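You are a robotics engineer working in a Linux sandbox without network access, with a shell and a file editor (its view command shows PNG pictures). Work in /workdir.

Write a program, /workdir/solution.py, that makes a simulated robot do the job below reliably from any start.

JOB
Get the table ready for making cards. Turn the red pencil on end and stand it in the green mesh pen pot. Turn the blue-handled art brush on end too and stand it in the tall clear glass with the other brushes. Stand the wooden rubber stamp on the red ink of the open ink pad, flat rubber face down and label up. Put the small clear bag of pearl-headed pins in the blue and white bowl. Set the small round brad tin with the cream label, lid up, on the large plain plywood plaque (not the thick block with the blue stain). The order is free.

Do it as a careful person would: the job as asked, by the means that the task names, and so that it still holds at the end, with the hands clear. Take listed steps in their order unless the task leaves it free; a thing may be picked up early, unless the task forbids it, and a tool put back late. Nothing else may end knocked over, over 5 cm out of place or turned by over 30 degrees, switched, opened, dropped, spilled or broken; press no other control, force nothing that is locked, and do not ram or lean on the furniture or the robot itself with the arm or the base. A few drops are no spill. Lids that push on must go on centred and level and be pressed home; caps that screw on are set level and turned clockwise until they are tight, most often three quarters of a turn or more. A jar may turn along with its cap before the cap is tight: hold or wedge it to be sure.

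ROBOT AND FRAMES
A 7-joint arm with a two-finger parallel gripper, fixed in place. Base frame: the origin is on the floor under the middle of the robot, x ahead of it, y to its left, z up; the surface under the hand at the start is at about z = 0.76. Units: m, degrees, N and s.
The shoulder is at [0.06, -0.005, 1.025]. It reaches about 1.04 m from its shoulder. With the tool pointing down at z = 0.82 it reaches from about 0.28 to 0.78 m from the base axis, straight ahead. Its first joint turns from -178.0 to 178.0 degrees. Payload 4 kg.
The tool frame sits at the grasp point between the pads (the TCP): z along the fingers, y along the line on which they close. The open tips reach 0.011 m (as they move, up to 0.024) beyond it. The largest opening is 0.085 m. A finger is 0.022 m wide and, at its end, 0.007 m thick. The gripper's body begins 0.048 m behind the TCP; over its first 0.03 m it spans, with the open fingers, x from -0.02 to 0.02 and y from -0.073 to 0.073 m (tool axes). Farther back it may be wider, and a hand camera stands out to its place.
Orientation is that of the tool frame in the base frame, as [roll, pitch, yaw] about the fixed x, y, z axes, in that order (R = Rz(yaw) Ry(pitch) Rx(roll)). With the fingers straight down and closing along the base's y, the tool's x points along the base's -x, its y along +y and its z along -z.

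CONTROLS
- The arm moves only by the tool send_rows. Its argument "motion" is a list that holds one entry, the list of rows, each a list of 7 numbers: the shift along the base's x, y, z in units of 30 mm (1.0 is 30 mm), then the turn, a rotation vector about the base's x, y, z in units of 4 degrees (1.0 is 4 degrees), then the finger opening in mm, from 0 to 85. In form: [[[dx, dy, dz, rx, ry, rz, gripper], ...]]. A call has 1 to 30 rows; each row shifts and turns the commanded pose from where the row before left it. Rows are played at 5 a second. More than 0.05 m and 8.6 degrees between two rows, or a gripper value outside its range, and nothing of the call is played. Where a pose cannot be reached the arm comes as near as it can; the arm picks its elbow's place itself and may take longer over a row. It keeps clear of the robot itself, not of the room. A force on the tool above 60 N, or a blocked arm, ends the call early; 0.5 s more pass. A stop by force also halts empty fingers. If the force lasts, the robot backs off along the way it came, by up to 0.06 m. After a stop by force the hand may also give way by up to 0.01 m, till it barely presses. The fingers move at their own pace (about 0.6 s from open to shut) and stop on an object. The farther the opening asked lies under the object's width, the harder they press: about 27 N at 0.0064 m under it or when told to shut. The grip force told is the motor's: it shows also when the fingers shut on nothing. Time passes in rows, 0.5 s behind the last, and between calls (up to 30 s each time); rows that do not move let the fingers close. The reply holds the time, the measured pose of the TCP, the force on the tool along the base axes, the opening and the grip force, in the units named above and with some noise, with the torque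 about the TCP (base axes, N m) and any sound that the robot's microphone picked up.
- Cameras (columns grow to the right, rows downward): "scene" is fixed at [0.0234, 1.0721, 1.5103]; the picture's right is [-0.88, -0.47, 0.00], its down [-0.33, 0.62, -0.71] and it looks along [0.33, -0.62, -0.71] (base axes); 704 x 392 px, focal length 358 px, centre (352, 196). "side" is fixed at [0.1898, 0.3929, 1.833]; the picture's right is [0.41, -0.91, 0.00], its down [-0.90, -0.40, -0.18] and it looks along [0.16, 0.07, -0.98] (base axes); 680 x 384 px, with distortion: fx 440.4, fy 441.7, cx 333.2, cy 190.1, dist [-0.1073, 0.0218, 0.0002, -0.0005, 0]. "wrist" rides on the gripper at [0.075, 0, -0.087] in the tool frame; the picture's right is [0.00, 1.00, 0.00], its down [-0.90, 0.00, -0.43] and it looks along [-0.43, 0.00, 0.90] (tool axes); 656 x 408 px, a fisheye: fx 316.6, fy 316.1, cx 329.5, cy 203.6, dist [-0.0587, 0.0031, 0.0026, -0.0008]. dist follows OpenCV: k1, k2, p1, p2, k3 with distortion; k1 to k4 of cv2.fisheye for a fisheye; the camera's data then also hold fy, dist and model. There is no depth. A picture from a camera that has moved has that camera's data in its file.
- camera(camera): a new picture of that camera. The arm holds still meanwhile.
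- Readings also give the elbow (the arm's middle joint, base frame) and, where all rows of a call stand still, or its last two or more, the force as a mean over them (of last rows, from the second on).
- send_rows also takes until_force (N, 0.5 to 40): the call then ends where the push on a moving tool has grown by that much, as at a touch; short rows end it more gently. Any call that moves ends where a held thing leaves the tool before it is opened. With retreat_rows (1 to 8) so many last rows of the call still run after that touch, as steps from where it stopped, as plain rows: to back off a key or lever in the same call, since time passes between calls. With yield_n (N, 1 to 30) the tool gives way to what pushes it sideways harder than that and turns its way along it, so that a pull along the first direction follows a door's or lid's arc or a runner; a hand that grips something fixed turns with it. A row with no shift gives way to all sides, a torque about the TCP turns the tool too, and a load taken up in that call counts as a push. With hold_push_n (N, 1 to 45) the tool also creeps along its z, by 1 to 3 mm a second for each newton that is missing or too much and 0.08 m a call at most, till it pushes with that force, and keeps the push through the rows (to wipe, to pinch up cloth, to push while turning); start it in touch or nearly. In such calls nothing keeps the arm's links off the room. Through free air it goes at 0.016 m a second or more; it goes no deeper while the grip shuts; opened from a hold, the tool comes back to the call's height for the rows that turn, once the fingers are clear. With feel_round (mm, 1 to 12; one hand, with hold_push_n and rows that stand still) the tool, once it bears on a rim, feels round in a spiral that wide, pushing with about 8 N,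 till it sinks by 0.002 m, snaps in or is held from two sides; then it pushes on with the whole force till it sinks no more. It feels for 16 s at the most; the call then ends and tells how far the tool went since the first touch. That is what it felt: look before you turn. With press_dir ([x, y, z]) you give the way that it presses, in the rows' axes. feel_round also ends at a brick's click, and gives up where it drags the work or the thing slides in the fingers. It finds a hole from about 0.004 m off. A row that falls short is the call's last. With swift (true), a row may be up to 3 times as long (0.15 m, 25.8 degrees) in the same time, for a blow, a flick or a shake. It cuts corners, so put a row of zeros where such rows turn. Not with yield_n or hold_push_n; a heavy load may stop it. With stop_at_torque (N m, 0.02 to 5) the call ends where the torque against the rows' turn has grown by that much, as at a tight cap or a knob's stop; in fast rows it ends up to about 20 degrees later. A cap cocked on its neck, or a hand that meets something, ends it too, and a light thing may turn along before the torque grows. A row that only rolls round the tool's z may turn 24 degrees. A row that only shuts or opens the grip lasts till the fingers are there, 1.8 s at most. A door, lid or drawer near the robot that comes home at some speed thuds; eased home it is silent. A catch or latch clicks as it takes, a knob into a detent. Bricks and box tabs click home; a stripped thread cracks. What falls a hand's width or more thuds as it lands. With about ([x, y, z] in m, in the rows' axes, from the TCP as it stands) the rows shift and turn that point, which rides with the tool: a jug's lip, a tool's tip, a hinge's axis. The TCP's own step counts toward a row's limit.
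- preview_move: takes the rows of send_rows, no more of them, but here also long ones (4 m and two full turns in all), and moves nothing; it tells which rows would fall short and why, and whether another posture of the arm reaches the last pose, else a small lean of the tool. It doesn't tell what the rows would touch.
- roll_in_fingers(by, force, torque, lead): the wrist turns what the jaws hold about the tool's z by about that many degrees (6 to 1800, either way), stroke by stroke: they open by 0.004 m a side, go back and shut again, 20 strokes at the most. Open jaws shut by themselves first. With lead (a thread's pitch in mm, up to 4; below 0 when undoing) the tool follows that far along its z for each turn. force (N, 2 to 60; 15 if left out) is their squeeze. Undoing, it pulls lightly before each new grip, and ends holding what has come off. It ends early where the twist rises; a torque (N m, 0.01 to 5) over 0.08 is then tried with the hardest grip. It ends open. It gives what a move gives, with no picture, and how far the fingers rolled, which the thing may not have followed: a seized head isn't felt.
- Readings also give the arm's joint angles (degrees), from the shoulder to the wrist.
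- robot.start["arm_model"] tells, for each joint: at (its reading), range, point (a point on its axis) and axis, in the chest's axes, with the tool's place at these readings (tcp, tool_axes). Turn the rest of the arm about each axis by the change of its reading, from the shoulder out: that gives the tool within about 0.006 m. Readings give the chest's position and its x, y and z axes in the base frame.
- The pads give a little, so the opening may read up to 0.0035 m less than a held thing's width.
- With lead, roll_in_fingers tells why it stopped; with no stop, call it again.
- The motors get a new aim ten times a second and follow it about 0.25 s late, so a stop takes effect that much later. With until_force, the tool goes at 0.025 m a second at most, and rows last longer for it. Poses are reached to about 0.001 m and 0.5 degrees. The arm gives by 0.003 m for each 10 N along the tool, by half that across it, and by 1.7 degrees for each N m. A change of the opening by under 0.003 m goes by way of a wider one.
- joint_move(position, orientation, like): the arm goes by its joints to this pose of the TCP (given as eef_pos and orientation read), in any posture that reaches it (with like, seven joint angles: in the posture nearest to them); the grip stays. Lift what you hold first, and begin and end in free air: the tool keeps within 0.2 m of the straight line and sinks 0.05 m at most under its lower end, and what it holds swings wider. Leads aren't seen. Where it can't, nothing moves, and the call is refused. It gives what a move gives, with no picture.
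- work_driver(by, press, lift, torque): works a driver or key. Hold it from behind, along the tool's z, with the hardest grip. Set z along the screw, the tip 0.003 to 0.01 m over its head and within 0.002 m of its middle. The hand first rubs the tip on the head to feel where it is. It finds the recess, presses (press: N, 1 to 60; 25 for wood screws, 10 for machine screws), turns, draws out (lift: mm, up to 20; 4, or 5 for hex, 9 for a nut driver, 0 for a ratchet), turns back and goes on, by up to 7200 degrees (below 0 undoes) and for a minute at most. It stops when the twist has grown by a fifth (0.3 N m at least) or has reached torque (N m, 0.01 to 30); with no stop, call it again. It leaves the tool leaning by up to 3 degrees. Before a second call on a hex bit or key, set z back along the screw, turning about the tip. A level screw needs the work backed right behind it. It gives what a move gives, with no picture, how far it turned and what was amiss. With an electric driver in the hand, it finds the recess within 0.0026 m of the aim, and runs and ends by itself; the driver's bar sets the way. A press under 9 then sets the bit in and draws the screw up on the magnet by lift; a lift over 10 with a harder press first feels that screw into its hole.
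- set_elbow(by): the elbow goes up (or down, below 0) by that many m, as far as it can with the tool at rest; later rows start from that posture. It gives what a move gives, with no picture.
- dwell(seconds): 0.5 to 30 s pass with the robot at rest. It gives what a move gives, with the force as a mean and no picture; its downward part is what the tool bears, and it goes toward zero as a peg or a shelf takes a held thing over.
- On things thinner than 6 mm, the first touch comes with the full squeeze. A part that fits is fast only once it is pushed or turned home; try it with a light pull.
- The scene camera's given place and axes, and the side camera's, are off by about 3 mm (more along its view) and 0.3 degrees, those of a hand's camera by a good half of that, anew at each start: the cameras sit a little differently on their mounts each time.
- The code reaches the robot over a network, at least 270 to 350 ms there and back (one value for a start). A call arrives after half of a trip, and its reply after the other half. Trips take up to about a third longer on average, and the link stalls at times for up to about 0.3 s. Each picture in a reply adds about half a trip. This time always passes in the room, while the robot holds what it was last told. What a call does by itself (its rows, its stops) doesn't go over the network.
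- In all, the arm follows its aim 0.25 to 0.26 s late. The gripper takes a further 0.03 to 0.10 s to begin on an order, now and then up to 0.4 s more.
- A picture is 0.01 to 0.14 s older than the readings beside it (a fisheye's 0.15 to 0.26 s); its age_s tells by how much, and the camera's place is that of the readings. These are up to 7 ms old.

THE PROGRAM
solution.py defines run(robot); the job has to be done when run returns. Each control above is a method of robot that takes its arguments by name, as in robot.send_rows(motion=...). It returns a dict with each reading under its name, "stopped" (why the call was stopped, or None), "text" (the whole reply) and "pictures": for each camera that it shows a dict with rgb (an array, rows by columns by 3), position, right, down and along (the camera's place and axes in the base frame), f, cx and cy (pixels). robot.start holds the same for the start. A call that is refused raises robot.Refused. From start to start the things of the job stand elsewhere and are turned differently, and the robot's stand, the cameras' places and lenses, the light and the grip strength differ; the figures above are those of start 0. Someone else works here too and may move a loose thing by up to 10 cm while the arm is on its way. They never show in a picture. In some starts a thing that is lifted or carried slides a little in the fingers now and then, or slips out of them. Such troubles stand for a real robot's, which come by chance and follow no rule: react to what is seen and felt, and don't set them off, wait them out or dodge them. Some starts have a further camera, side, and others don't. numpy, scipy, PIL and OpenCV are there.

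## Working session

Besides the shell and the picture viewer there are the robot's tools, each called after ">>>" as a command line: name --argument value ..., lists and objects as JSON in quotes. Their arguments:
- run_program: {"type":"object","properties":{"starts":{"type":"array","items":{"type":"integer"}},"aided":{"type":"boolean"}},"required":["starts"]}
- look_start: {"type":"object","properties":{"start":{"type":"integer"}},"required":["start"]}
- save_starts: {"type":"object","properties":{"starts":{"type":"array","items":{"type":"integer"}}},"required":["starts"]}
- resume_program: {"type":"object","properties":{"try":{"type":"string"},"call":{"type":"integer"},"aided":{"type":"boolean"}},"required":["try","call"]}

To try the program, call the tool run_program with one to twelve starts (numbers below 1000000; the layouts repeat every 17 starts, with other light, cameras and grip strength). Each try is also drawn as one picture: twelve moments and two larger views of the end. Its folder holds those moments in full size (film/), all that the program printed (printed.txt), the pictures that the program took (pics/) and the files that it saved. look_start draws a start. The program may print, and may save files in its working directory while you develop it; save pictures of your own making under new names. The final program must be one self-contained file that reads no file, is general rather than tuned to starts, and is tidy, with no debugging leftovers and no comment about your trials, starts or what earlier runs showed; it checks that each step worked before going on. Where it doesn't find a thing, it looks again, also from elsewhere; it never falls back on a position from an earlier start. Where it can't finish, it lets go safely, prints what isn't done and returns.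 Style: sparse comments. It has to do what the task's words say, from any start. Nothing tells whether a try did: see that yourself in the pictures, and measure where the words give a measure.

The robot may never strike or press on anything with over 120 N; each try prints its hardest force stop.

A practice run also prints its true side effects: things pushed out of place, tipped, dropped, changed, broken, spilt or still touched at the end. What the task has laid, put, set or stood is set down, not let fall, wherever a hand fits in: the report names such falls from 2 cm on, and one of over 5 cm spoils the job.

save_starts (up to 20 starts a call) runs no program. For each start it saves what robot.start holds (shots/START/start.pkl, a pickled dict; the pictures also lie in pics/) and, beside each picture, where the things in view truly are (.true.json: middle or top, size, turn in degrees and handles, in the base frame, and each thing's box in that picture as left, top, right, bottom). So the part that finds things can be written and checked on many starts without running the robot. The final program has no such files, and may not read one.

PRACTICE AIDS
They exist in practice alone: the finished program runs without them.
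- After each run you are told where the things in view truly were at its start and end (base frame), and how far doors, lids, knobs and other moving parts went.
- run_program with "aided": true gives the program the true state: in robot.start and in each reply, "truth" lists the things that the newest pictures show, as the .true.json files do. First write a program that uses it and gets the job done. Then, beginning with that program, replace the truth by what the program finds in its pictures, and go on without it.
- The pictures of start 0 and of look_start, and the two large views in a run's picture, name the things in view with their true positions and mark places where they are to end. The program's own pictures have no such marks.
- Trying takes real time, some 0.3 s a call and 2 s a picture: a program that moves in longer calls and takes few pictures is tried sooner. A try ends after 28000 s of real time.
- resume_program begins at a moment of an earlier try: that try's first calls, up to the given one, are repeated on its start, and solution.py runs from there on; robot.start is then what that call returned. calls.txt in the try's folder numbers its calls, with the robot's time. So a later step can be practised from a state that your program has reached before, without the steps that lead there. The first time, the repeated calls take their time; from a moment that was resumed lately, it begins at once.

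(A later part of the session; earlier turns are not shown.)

```bash
cd /workdir && ls && wc -l src/*.py && cat build.sh && cat src/a_geometry.py src/b_view.py
```

```text
build.sh
build_aided.sh
camtrue.pkl
data.py
dbg.py
ev.py
layouts.py
mock.py
mont.py
pics
runs
shots
solution.py
src
src_bak1
src_bak2
src_bak3
start0
sub.py
t1.py
t10.py
t11.py
t12.py
t13.py
t14.py
t15.py
t16.py
t17.py
t18.py
t19.py
t2.py
t20.py
t21.py
t22.py
t23.py
t24.py
t25.py
t26.py
t27.py
t28.py
t29.py
t3.py
t30.py
t31.py
t32.py
t33.py
t34.py
t35.py
t4.py
t5.py
t6.py
t6b.py
t7.py
t8.py
t9.py
v
vis.py
  363 src/a_geometry.py
  124 src/b_view.py
  386 src/c_eyes.py
  118 src/c_things.py
   88 src/d_pilot.py
  161 src/e_plan.py
  448 src/f_job.py
   25 src/x_dev.py
   58 src/x_fallen_probe.py
    8 src/x_probe.py
   44 src/x_truth_eyes.py
 1823 total
#!/bin/bash
# build.sh dev | final
cd /workdir
F="src/a_geometry.py src/b_view.py src/c_things.py src/c_eyes.py src/d_pilot.py src/e_plan.py src/f_job.py"
if [ "$1" = dev ]; then cat $F src/x_dev.py > solution.py; else cat $F | grep -v '# dev$' > solution.py; fi
python3 -c "import solution" && wc -l solution.py && date
"""Gets the table ready for making cards: stamp, tin, bag, brush and pencil go to their places.

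A pose of the tool is [x, y, z, head, tilt, side]: head is the bearing of the hand camera, tilt
leans the fingers toward that bearing, side leans them across it (metres and degrees).
"""
from collections import Counter
from contextlib import suppress
from copy import copy
from dataclasses import dataclass, field, replace
from functools import lru_cache
from itertools import cycle, islice, product

import cv2
import numpy as np
from scipy.spatial import cKDTree
from scipy.spatial.transform import Rotation

TABLE = 0.76
UP = np.array([0.0, 0.0, 1.0])
SHOULDER = np.array([0.06, 0.0, 1.025])
CAMERA = np.array([0.075, 0.0, -0.087])
OPEN = 0.085


class Trouble(Exception):
    """A step did not work; the thing is looked for again and the step is tried anew."""


class FellShort(Trouble):
    """The arm's joints did not allow a move."""


class NoWay(Trouble):
    """No free way was found for a move."""


# ---------------------------------------------------------------- geometry

def wrap(angle, period=360.0):
    return (angle + period / 2) % period - period / 2


def bearing(v):
    v = np.asarray(v)
    return np.degrees(np.arctan2(v[..., 1], v[..., 0]))


def outward(p):
    return bearing(np.asarray(p)[..., :2] - SHOULDER[:2])


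def level(angle):
    a = np.radians(angle)
    return np.stack([np.cos(a), np.sin(a), np.zeros_like(a)], -1)


def unit(v):
    return v / np.linalg.norm(v, axis=-1, keepdims=True)


def spin(angle):
    return Rotation.from_euler("z", angle, degrees=True).as_matrix()


def axes(pose):
    pose = np.asarray(pose, float)
    euler = np.stack([pose[..., 5] + 180, -pose[..., 4], pose[..., 3]], -1).reshape(-1, 3)
    return Rotation.from_euler("xyz", euler, degrees=True).as_matrix().reshape(pose.shape[:-1] + (3, 3))


def pose_of(position, matrix):
    roll, pitch, yaw = Rotation.from_matrix(matrix).as_euler("xyz", degrees=True).T
    return np.concatenate([position, np.stack([yaw, -pitch, wrap(roll - 180)], -1)], -1)


def pose_with(local, place, head, tilt, side=0.0):
    """The pose that brings the point `local` of the tool frame to `place`."""
    pose = np.array([0, 0, 0, head, tilt, side], float)
    pose[:3] = place - axes(pose) @ local
    return pose


def shifted(pose, by):
    return np.asarray(pose) + np.r_[by, 0, 0, 0]


def to_base(pose, local):
    pose = np.asarray(pose)
    return pose[..., None, :3] + local @ np.swapaxes(axes(pose), -1, -2)


def to_tool(pose, points):
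    return (points - pose[:3]) @ axes(pose)


def ring(radius, z, count=None):
    count = count or max(8, int(radius * 1300))
    return radius * level(np.arange(count) * 360 / count) + z * UP


def line(a, b, step=0.005):
    return np.linspace(a, b, int(np.linalg.norm(np.subtract(b, a)) / step) + 2)


def sheet(length, width, z, step=0.005):
    x, y = np.meshgrid(line(-length / 2, length / 2, step), line(-width / 2, width / 2, step))
    return np.column_stack([x.ravel(), y.ravel(), np.full(x.size, z)])


def sampled(waypoints, step=0.04, turn=7.5):
    """Poses along straight legs between the waypoints, without the first one."""
    out = []
    for a, b in zip(waypoints[:-1], waypoints[1:]):
        n = int(np.ceil(max(np.linalg.norm(b[:3] - a[:3]) / step, np.linalg.norm(b[3:] - a[3:]) / turn, 1e-6)))
        out += list(np.linspace(a, b, n + 1)[1:])
    return np.array(out)


# ---------------------------------------------------------------- the arm and the hand

class Arm:
    """Kinematics of the arm, for many postures at once."""

    def __init__(self, start):
        model = start["arm_model"]
        chest, chest_axes = np.array(start["chest position"]), np.array(start["chest axes"])
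        self.home = np.radians(model["at"])
        self.low, self.high = np.radians(model["range"]).T
        self.points = chest + np.array(model["point"]) @ chest_axes
        self.axes = unit(np.array(model["axis"]) @ chest_axes)
        self.tcp = chest + np.array(model["tcp"]) @ chest_axes
        self.tool = Rotation.from_euler("xyz", start["orientation"], degrees=True).as_matrix()

    def forward(self, q):
        turn, shift = np.tile(np.eye(3), (len(q), 1, 1)), np.zeros((len(q), 3))
        points, directions = [], []
        for i, (point, axis) in enumerate(zip(self.points, self.axes)):
            points.append(turn @ point + shift)
            directions.append(turn @ axis)
            turn = turn @ Rotation.from_rotvec(np.outer(q[:, i] - self.home[i], axis)).as_matrix()
            shift = points[-1] - turn @ point
        return turn @ self.tcp + shift, turn @ self.tool, np.stack(points, 1), np.stack(directions, 1)

    def guess(self, poses, flip):
        """An elbow-up posture; `flip` chooses between the two ways that the wrist can bend."""
        upper, fore, hand = 0.421, 0.314, 0.31
        goal = axes(poses)
        wrist = poses[:, :3] - hand * goal[:, :, 2] - SHOULDER
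        span = np.clip(np.linalg.norm(wrist, axis=1), 0.25, upper + fore - 0.005)
        q = np.zeros((len(poses), 7))
        q[:, 0] = np.arctan2(wrist[:, 1], wrist[:, 0])
        q[:, 3] = np.arccos((span ** 2 - upper ** 2 - fore ** 2) / (2 * upper * fore))
        q[:, 1] = (np.arctan2(np.hypot(wrist[:, 0], wrist[:, 1]), wrist[:, 2])
                   - np.arctan2(fore * np.sin(q[:, 3]), upper + fore * np.cos(q[:, 3])))
        _, straight, _, directions = self.forward(q)
        roll, bend = directions[:, 4], directions[:, 5]
        basis = np.stack([np.cross(bend, roll), bend, roll], -1)
        rest = np.swapaxes(basis, 1, 2) @ goal @ np.swapaxes(straight, 1, 2) @ basis
        sign = -1 if flip else 1
        q[:, 4] = np.arctan2(sign * rest[:, 1, 2], sign * rest[:, 0, 2])
        q[:, 5] = sign * np.arccos(np.clip(rest[:, 2, 2], -1, 1))
        q[:, 6] = np.arctan2(sign * rest[:, 2, 1], -sign * rest[:, 2, 0])
        return q

    def solve(self, poses, q, rounds=25):
        """Returns postures near q and their room to the joint limits (degrees; below 0 if unreached)."""
        goal = axes(poses)
        ease = np.radians([25, 25, 25, 20, 25, 20, 25])
        q = np.clip(q, self.low, self.high)
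        for i in range(rounds + 1):
            position, matrix, points, directions = self.forward(q)
            error = np.hstack([poses[:, :3] - position,
                               0.3 * Rotation.from_matrix(goal @ np.swapaxes(matrix, 1, 2)).as_rotvec()])
            if i == rounds:
                break
            jac = np.concatenate([np.cross(directions, position[:, None] - points), 0.3 * directions], 2)
            pull = np.maximum(self.low + ease - q, 0) - np.maximum(q - self.high + ease, 0)
            pull[:, 2] -= 0.1 * q[:, 2]
            pull *= 0.4 * (i < rounds - 3)
            left = error - np.einsum("nij,ni->nj", jac, pull)
            step = pull + (jac @ np.linalg.solve(np.swapaxes(jac, 1, 2) @ jac + 3e-4 * np.eye(6), left[..., None]))[..., 0]
            q = np.clip(q + np.clip(step, -0.3, 0.3), self.low, self.high)
        room = np.degrees(np.minimum(q - self.low, self.high - q))
        room[:, 3] = np.minimum(room[:, 3], np.degrees(q[:, 3]) - 14)
        return q, np.where(np.linalg.norm(error, axis=1) < 0.003, room.min(1), -1.0)

    def follow(self, stages, flip):
        """For each chain of poses: the postures at its two ends, and the least room along it."""
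        first, room = self.solve(stages[0], self.guess(stages[0], flip))
        last = first
        for poses in stages[1:]:
            last, more = self.solve(poses, last, 12)
            room = np.minimum(room, more)
        return first, last, np.minimum(room, 25 - 0.02 * np.degrees(np.abs(first[:, 4])))

    def postures(self, stages):
        """As follow, with the wrist bent the way that leaves more room."""
        one, other = self.follow(stages, False), self.follow(stages, True)
        better = other[2] > one[2]
        return [np.where(better, b.T, a.T).T for a, b in zip(one, other)]

    def room_along(self, q, routes):
        """The least room to the joint limits along each route, starting from the posture q."""
        paths = [sampled(route, 0.01, 2.0) for route in routes]
        stages = np.stack([path[np.linspace(0, len(path) - 1, 36).astype(int)] for path in paths], 1)
        q, least = np.tile(q, (len(routes), 1)), np.inf
        for poses in stages[1:]:
            q, room = self.solve(poses, q, 7)
            least = np.minimum(least, room)
        return least

    def forearm(self, q):
        points = self.forward(q)[2]
        return points[:, None, 5] + np.linspace(0, 1, 8)[:, None] * (points[:, None, 3] - points[:, None, 5])


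def tip_reach(width):
    """How far the finger tips stand beyond the TCP."""
    return np.sqrt(0.0575 ** 2 - (0.037 - (OPEN - width) / 2) ** 2) - 0.033


@lru_cache(maxsize=64)
def hand_balls(width):
    """The hand as balls [x, y, z, radius] in the tool frame."""
    tip, half, shut = tip_reach(width), width / 2, 1 - width / OPEN
    knuckle = np.array([0.062 - 0.007 * shut, -0.087 + 0.024 * shut])
    joint = np.array([half + 0.0255, tip - 0.051])
    pivot = np.array([half + 0.0075, tip - 0.0445])
    pad = np.array([half + 0.0037, tip - 0.0037])
    parts = [(pad, pad - [0, 0.032], (-0.0073, 0, 0.0073), 0.0039),
             (pad + [0.006, -0.018], joint, (-0.007, 0, 0.007), 0.007),
             (joint, knuckle, (-0.007, 0.007), 0.008),
             (knuckle, (0.03, -0.083), (-0.007, 0.007), 0.009),
             (pivot, (0.013, -0.077), (-0.013, 0, 0.013), 0.007)]
    balls = [[x, s * y, z, r] for a, b, xs, r in parts for y, z in line(a, b, 1.5 * r) for x in xs for s in (-1, 1)]
    balls += [[x, y, -0.085, 0.022] for x in (-0.012, 0.012) for y in (-0.022, 0, 0.022)]
    balls += [[0, 0, -0.115, 0.043]] + [[0, 0, z, 0.048] for z in np.arange(-0.15, -0.32, -0.032)]
    balls += [[0.083, 0, -0.104, 0.03], [0.05, 0, -0.12, 0.02]]
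    balls += [[0.06, y, -0.155, 0.022] for y in (-0.03, 0, 0.03)]
    return np.array(balls)


class Obstacles:
    """Things to keep clear of; those that tip easily get a margin."""

    def __init__(self, things):
        groups = {}
        for thing in things:
            groups.setdefault(0.008 * (thing.name in ("glass", "pot")), []).append(thing.points())
        self.trees = {margin: cKDTree(np.vstack(points)) for margin, points in groups.items()}

    def gaps(self, points):
        gaps = np.full(points.shape[:-1], 0.13)
        for margin, tree in self.trees.items():
            gaps = np.minimum(gaps, tree.query(points, distance_upper_bound=0.14)[0] - margin)
        return gaps


def clearance(poses, balls, obstacles):
    """The least gap between the balls and the obstacles at each pose, up to 0.08 m."""
    return np.minimum((obstacles.gaps(to_base(poses, balls[:, :3])) - balls[:, 3]).min(-1), 0.08)


def lowest(poses, balls):
    return (to_base(poses, balls[:, :3])[..., 2] - balls[:, 3]).min(-1)


class Room:
    """Finds ways for the hand, with what it holds, between the things on the table."""

    def __init__(self, balls, obstacles, far):
        self.balls, self.obstacles, self.far = balls, obstacles, far

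    def crowding(self, waypoints, least, floor):
        """How closely a way passes by things; None if it is under `floor` or nearer than `least` (at start, at end)."""
        poses = sampled(waypoints, 0.025, 8.0)
        if lowest(poses, self.balls).min() < floor:
            return None
        gaps = clearance(poses, self.balls, self.obstacles)
        return np.maximum(0.055 - gaps, 0).sum() if (gaps >= np.linspace(*least, len(gaps) + 1)[1:]).all() else None

    def gate(self, pose, height, inward):
        """The pose raised to a height and drawn toward the robot, if the way there is free."""
        gate = shifted(pose, max(0, height - pose[2]) * UP - inward * level(outward(pose)))
        gap = clearance(pose[None], self.balls, self.obstacles)[0]
        least = min(0.02, gap - 0.002) if inward else min(0.003, gap - 0.006)
        return None if self.crowding([pose, gate], (least, least), 0) is None else gate

    def routes(self, start, goal):
        """Free ways of straight legs, the shortest first; some turn the hand on the spot, near the robot."""
        ends = np.array([start, goal])
        turn = goal[3] - start[3]
        rounds = [0, -np.copysign(360, turn)][:1 + (abs(turn) > 20)]
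        least = np.minimum(0.024, clearance(ends, self.balls, self.obstacles)) - 0.004
        floor = min(TABLE + 0.035, lowest(ends, self.balls).min()) - 0.004
        crowding = self.crowding(ends, least, floor)
        found = [] if crowding is None else [(len(sampled(ends)) + 40 * crowding, list(ends))]
        across = level(bearing(goal - start) + 90)
        radius = np.linalg.norm(ends[:, :2] - SHOULDER[:2], axis=1).mean()
        for lift, inward in product((0, 0.04, 0.08, 0.13, 0.19, 0.26), (0, 0.1)):
            height = max(start[2], goal[2]) + lift
            leave, arrive = self.gate(start, height, inward), self.gate(goal, height, inward)
            if leave is None or arrive is None:
                continue
            for more in rounds:
                extra = np.array([0, 0, 0, more, 0, 0])
                middle = (leave + arrive + extra) / 2
                vias = [[np.r_[(SHOULDER + (radius - inward) * level(outward(middle)) + bow * across)[:2], middle[2:]]]
                        for bow in (0, -0.1, 0.1)]
                if abs(turn + more) > 60 and not inward:
                    spots = [(SHOULDER + 0.42 * level(outward(end)))[:2] for end in ends]
                    vias += [[np.r_[spot, leave[2:]], np.r_[spot, arrive[2:]] + extra] for spot in spots]
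                for via in vias:
                    route = [start, leave, *via, arrive + extra, goal + extra]
                    crowding = self.crowding(route[1:-1], (0.02, 0.02), TABLE + 0.03)
                    if crowding is not None:
                        found.append((len(sampled(route)) + 40 * crowding, route))
        return [route for _, route in sorted(found, key=lambda item: item[0])]

    def gates(self, arm, pose, q):
        """Poses high over the given one from which the arm reaches it in a straight line, with their postures."""
        poses = [self.gate(pose, height, inward) for height in (1.0, 1.08, 1.16, 1.24) for inward in (0, 0.1, 0.2)]
        poses = np.unique([p for p in poses if p is not None] + [pose], axis=0)
        postures, fits = np.tile(q, (len(poses), 1)), True
        for part in (0.25, 0.5, 0.75, 1.0):
            postures, room = arm.solve(pose + part * (poses - pose), postures, 10)
            fits = fits & (room > 2)
        fits |= (poses == pose).all(1)
        return list(zip(poses[fits], postures[fits]))

    def legs(self, arm, corners):
        """Cuts a way through the postures into nearly straight joint moves; None unless it is high and free."""
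        legs = []
        for a, b in zip(corners[:-1], corners[1:]):
            postures = np.linspace(a, b, 31)
            poses = pose_of(*arm.forward(postures)[:2])
            x, _, z = to_base(poses, self.balls[:, :3]).T
            if (lowest(poses, self.balls).min() < TABLE + 0.14 or x[z < 1.25].max(initial=0) > self.far + 0.08
                    or poses[:, 0].min() < 0.1 or poses[:, 2].max() > 1.45
                    or clearance(poses, self.balls, self.obstacles).min() < 0.055):
                return None
            for count in (1, 2, 3, 5, 6):
                parts = [poses[i:i + 30 // count + 1, :3] for i in range(0, 30, 30 // count)]
                if all(cKDTree(line(p[0], p[-1])).query(p)[0].max() < 0.16
                       and p[:, 2].min() > min(p[0, 2], p[-1, 2]) - 0.035 for p in parts):
                    break
            legs += list(zip(poses, postures))[30 // count::30 // count]
        return legs

    def swings(self, arm, start, q, goal, then):
        """Free ways that change the arm's posture high over the table: where to leave, and the joint moves."""
        chains = [arm.follow([np.array([p]) for p in (goal, *then)], flip) for flip in (False, True)]
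        enough = np.clip(max(room[0] for _, _, room in chains), 0, 10)
        arrivals = [gate for first, _, room in chains if room[0] >= enough for gate in self.gates(arm, goal, first[0])]
        pairs = sorted(product(self.gates(arm, start, q), arrivals),
                       key=lambda pair: np.abs(pair[0][1] - pair[1][1]).max()
                       + 3 * np.linalg.norm(pair[0][0] - start) + 3 * np.linalg.norm(pair[1][0] - goal))
        for straighten, ((leave, first), (_, last)) in product((False, True), pairs):
            folded = np.radians([np.clip(outward(leave), 0, 40), -15, 0, 125])
            between = [np.r_[folded, p[4], np.copysign(0.2, p[5]), p[6]] for p in (first, last)] if straighten else []
            legs = self.legs(arm, [first, *between, last])
            if legs:
                yield leave, legs


# ---------------------------------------------------------------- pictures

def ramp(value, start, end):
    return np.clip((value - start) / (end - start), 0, 1).astype(np.float32)


def blur(image, sigma):
    return cv2.GaussianBlur(image.astype(np.float32), (0, 0), sigma)


def closed(image, size):
    return cv2.morphologyEx(image, cv2.MORPH_CLOSE, cv2.getStructuringElement(cv2.MORPH_ELLIPSE, (size, size)))


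class View:
    """A picture of the hand camera: its geometry, and maps from 0 to 1 of what each pixel looks like."""

    def __init__(self, picture, pose, width, error):
        self.pose = pose
        self.position = picture["position"] + axes(pose) @ error
        self.matrix = np.array([picture["right"], picture["down"], picture["along"]], np.float32)
        self.focal = np.array([picture["f"], picture["fy"]], np.float32)
        self.centre = np.array([picture["cx"], picture["cy"]], np.float32)
        self.bend = np.array([*picture["dist"][::-1], 1], np.float32)
        rgb = blur(np.asarray(picture["rgb"]), 0.6) + 4
        hand = hand_balls(round(min(width, OPEN), 3))
        hand = hand[(hand[:, 2] > -0.1) & (hand[:, 0] < 0.03)]
        self.lens = np.hypot(*(np.indices(rgb.shape[:2]).T - self.centre[::-1]).T) < 0.99 * self.focal[0]
        self.free, centres = self.lens.astype(np.float32), to_base(pose, hand[:, :3])
        for pixel, radius in zip(self.project(centres).astype(int), self.pixels_across(hand[:, 3] + 0.0025, centres)):
            cv2.circle(self.free, pixel.tolist(), int(radius), 0, -1)
        self.maps = self.classify(rgb / self.white(rgb))

    def project(self, points):
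        local = (points - self.position).astype(np.float32) @ self.matrix.T
        across = np.hypot(local[..., 0], local[..., 1]) + 1e-9
        angle = np.minimum(np.arctan2(across, local[..., 2]), 1.4)
        bent = angle * np.polyval(self.bend, angle ** 2)
        return local[..., :2] * (bent / across)[..., None] * self.focal + self.centre

    def pixels_across(self, size, places):
        return (self.focal[0] * size / np.linalg.norm(places - self.position, axis=-1)).astype(int) + 1

    def behind(self, points):
        """The same view, without the pixels that a thing with these points hides."""
        view, outline = copy(self), cv2.convexHull(self.project(points).astype(np.int32))
        view.free = cv2.fillConvexPoly(self.free.copy(), outline, 0)
        cv2.polylines(view.free, [outline], True, 0, int(self.pixels_across(0.013, points.mean(0))))
        return view

    def of_hand(self, **maps):
        """The same view with other maps, and with the hand not left out."""
        view = copy(self)
        view.free, view.maps = self.lens.astype(np.float32), maps
        return view

    def white(self, rgb):
        """The colour that the bare table has, or would have, at each pixel."""
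        small, free = rgb[2::4, 2::4], self.free[2::4, 2::4] > 0
        light = small.mean(2)
        tint = small / light[..., None]
        table = free & (light > 0.7 * np.percentile(light[free], 85))
        usual = np.median(small[table], axis=0)
        white = usual
        for slack in (0.09, 0.05):
            near = table & (np.abs(tint - white / white.mean(-1, keepdims=True)).max(2) < slack)
            white = (blur(small * near[..., None], 14) + 0.02 * usual) / (blur(near, 14)[..., None] + 0.02)
        return cv2.resize(white.astype(np.float32), rgb.shape[1::-1])

    @staticmethod
    def classify(colour):
        r, g, b = np.moveaxis(np.log(colour), 2, 0)
        light = colour.mean(2)
        warm, cool = r - g, b - g
        wood = ramp(-cool, 0.1, 0.22) * ramp(warm, 0.02, 0.09) * ramp(warm + cool, 0.12, 0) * ramp(light, 0.22, 0.36)
        line = 1 - light / closed(light, 9)
        spot = 1 - light / closed(light, 25)
        tinge = b - r
        blue, blue_line = ramp(tinge, 0.15, 0.55), ramp(tinge + closed(-tinge, 9), 0.02, 0.15)
        cream, glare = ramp(-tinge, 0.03, 0.12) * ramp(light, 0.5, 0.7), ramp(light, 1.05, 1.2)
        return {"light": ramp(light, 0, 1.2),
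                "red": ramp(warm + np.minimum(cool, 0), 0.08, 0.45),
                "green": ramp(g - np.maximum(r, b), 0.08, 0.35),
                "blue": blue,
                "deep blue": ramp(tinge, 0, 1.3),
                "blue line": blue_line,
                "rim": np.maximum(blue, blue_line * ramp(tinge, -0.03, 0.03)),
                "wood": wood,
                "cream": cream,
                "label": np.maximum(cream, glare),
                "print": np.maximum(ramp(line, 0.03, 0.4), 0.15 * glare),
                "dark": ramp(light, 0.62, 0.35),
                "line": ramp(line, 0.03, 0.4),
                "spot": ramp(spot, 0.1, 0.5),
                "plain": ramp(np.abs(warm) + np.abs(cool), 0.16, 0.08) * ramp(light, 0.5, 0.65) * ramp(line, 0.12, 0.05)}

    def worth(self, places):
        """How finely the picture shows each place; 0 for places well outside it."""
        way = places - self.position
        distance = np.linalg.norm(way, axis=1)
        inside = (np.abs(self.project(places) - self.centre) < self.centre + 0.08 * self.focal / distance[:, None]).all(1)
        return inside * np.abs(way[:, 2]) / distance ** 4


def read(views, kind, points, frames):
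    """The mean of a map over a thing's points, and the share of them in sight, for each frame (origin, axes)."""
    means, shares = [], []
    for origins, matrices in zip(*(np.array_split(part, 1 + len(part) // 8000) for part in frames)):
        world = origins[:, None] + points @ np.swapaxes(matrices, 1, 2)
        total, weight, seen = np.zeros(len(world)), np.full(len(world), 1e-9), np.zeros(world.shape[:2], bool)
        for view in views:
            worth = view.worth(world.mean(1))
            near = worth > 0
            if near.any():
                pixels = view.project(world[near])
                free = cv2.remap(view.free, pixels, None, cv2.INTER_LINEAR) > 0.99
                total[near] += worth[near] * (free * cv2.remap(view.maps[kind], pixels, None, cv2.INTER_LINEAR)).sum(1)
                weight[near] += worth[near] * free.sum(1)
                seen[near] |= free
        means.append(total / weight)
        shares.append(seen.mean(1))
    return np.concatenate(means), np.concatenate(shares)
```

```bash
cd /workdir && cat src/c_things.py
```

```text
# ---------------------------------------------------------------- the things

HEIGHT = {"stamp": 0.028, "pad": 0.014, "tin": 0.022, "plaque": 0.009, "bag": 0.046, "bowl": 0.06,
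          "brush": 0.01, "glass": 0.15, "pencil": 0.008, "pot": 0.098}
LENGTH = {"brush": 0.225, "pencil": 0.172}
FLOOR = {"pad": 0.014, "plaque": 0.009, "bowl": 0.022, "glass": 0.013, "pot": 0.004}
PLACE = {"stamp": "pad", "tin": "plaque", "bag": "bowl", "brush": "glass", "pencil": "pot"}


def block(length, width, height):
    return np.vstack([sheet(length, width, z) for z in line(0.002, height, 0.01)])


def cup(bottom, top, height):
    return np.vstack([ring(bottom + (top - bottom) * z / height, z) for z in line(0, height, 0.007)])


def rod(name):
    return line([-LENGTH[name] / 2, 0, HEIGHT[name] / 2], [LENGTH[name] / 2, 0, HEIGHT[name] / 2])


# Surface points in each thing's own frame: the origin is under its middle, x runs along its length
# (toward the bristles of the brush and the point of the pencil).
SHAPE = {"stamp": block(0.062, 0.032, 0.028), "plaque": block(0.12, 0.08, 0.009),
         "pad": np.vstack([block(0.11, 0.072, 0.016), sheet(0.11, 0.072, 0.008) + [0, 0.072, 0]]),
         "tin": np.vstack([cup(0.034, 0.036, 0.022), cup(0.01, 0.024, 0.022)]),
         "bag": np.vstack([block(0.062, 0.06, 0.012), block(0.062, 0.012, 0.046) + [0, 0.024, 0]]),
         "bowl": np.vstack([ring(r, 0.008 + 0.052 * (r / 0.064) ** 2.6) for r in line(0.008, 0.064, 0.002)]),
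         "glass": cup(0.026, 0.032, 0.15), "pot": cup(0.038, 0.04, 0.098),
         "brush": rod("brush"), "pencil": rod("pencil"),
         "stamp on its side": block(0.062, 0.028, 0.032), "stamp on its end": block(0.032, 0.028, 0.062),
         "stamp on its back": block(0.062, 0.032, 0.028)}
# A fallen stamp has its rubber up or toward y. What it becomes when it is rolled a quarter turn
# toward y, and by how much its own x then differs.
ROLLED = {"stamp on its side": ("stamp", 0), "stamp on its end": ("stamp", 90),
          "stamp on its back": ("stamp on its side", 0)}
FALLEN = {"stamp": list(ROLLED)}
# The room that the brushes in the glass may take up, till they have been looked at.
CROWN = cup(0.03, 0.042, 0.09) + 0.15 * UP


def middle_of(form):
    return SHAPE[form][:, 2].max() / 2 * UP


@dataclass
class Thing:
    """A thing on the table; its form is its name, with how it lies if it has fallen over."""
    form: str
    at: np.ndarray
    yaw: float = 0.0
    score: float = 1.0
    seen: float = 1.0
    sharp: float = 1.0
    contents: np.ndarray = field(default_factory=lambda: np.zeros((0, 3)))

    @property
    def name(self):
        return self.form.split()[0]

    def spot(self):
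        return np.r_[self.at, self.yaw]

    def place(self, local):
        return self.at + local @ spin(self.yaw).T

    def local(self, points):
        return (points - self.at) @ spin(self.yaw)

    def points(self):
        return np.vstack([self.place(SHAPE[self.form]), self.at + self.contents])

    def apart(self, other):
        return np.linalg.norm((self.place(SHAPE[self.form]) - other.place(SHAPE[self.form]))[:, :2], axis=1).max()


@dataclass
class Hold:
    """Where a held thing's frame sits in the tool frame."""
    form: str
    at: np.ndarray
    matrix: np.ndarray
    width: float

    @property
    def name(self):
        return self.form.split()[0]

    @classmethod
    def taking(cls, thing, pose, width):
        return cls(thing.form, to_tool(pose, thing.at), axes(pose).T @ spin(thing.yaw), width)

    def rolled(self):
        """The same hold, in the frame that the thing has after a quarter turn toward standing."""
        form, turn = ROLLED[self.form]
        matrix = self.matrix @ Rotation.from_euler("XZ", (90, turn), degrees=True).as_matrix()
        return Hold(form, self.place(middle_of(self.form)) - matrix @ middle_of(form), matrix, self.width)

    def place(self, local):
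        return self.at + local @ self.matrix.T

    def balls(self):
        points = SHAPE[self.form]
        points = points[::max(1, len(points) // 60)]
        return np.column_stack([self.place(points), np.full(len(points), 0.005)])

    def points(self, pose):
        return to_base(pose, self.place(SHAPE[self.form]))

    def frame(self, pose):
        return to_base(pose, self.at[None])[0], axes(pose) @ self.matrix

    def pose_for(self, local, place, matrix):
        """The pose that turns the thing to `matrix` and brings its point `local` to `place`."""
        turn = matrix @ self.matrix.T
        return pose_of(place - turn @ self.place(local), turn)
```

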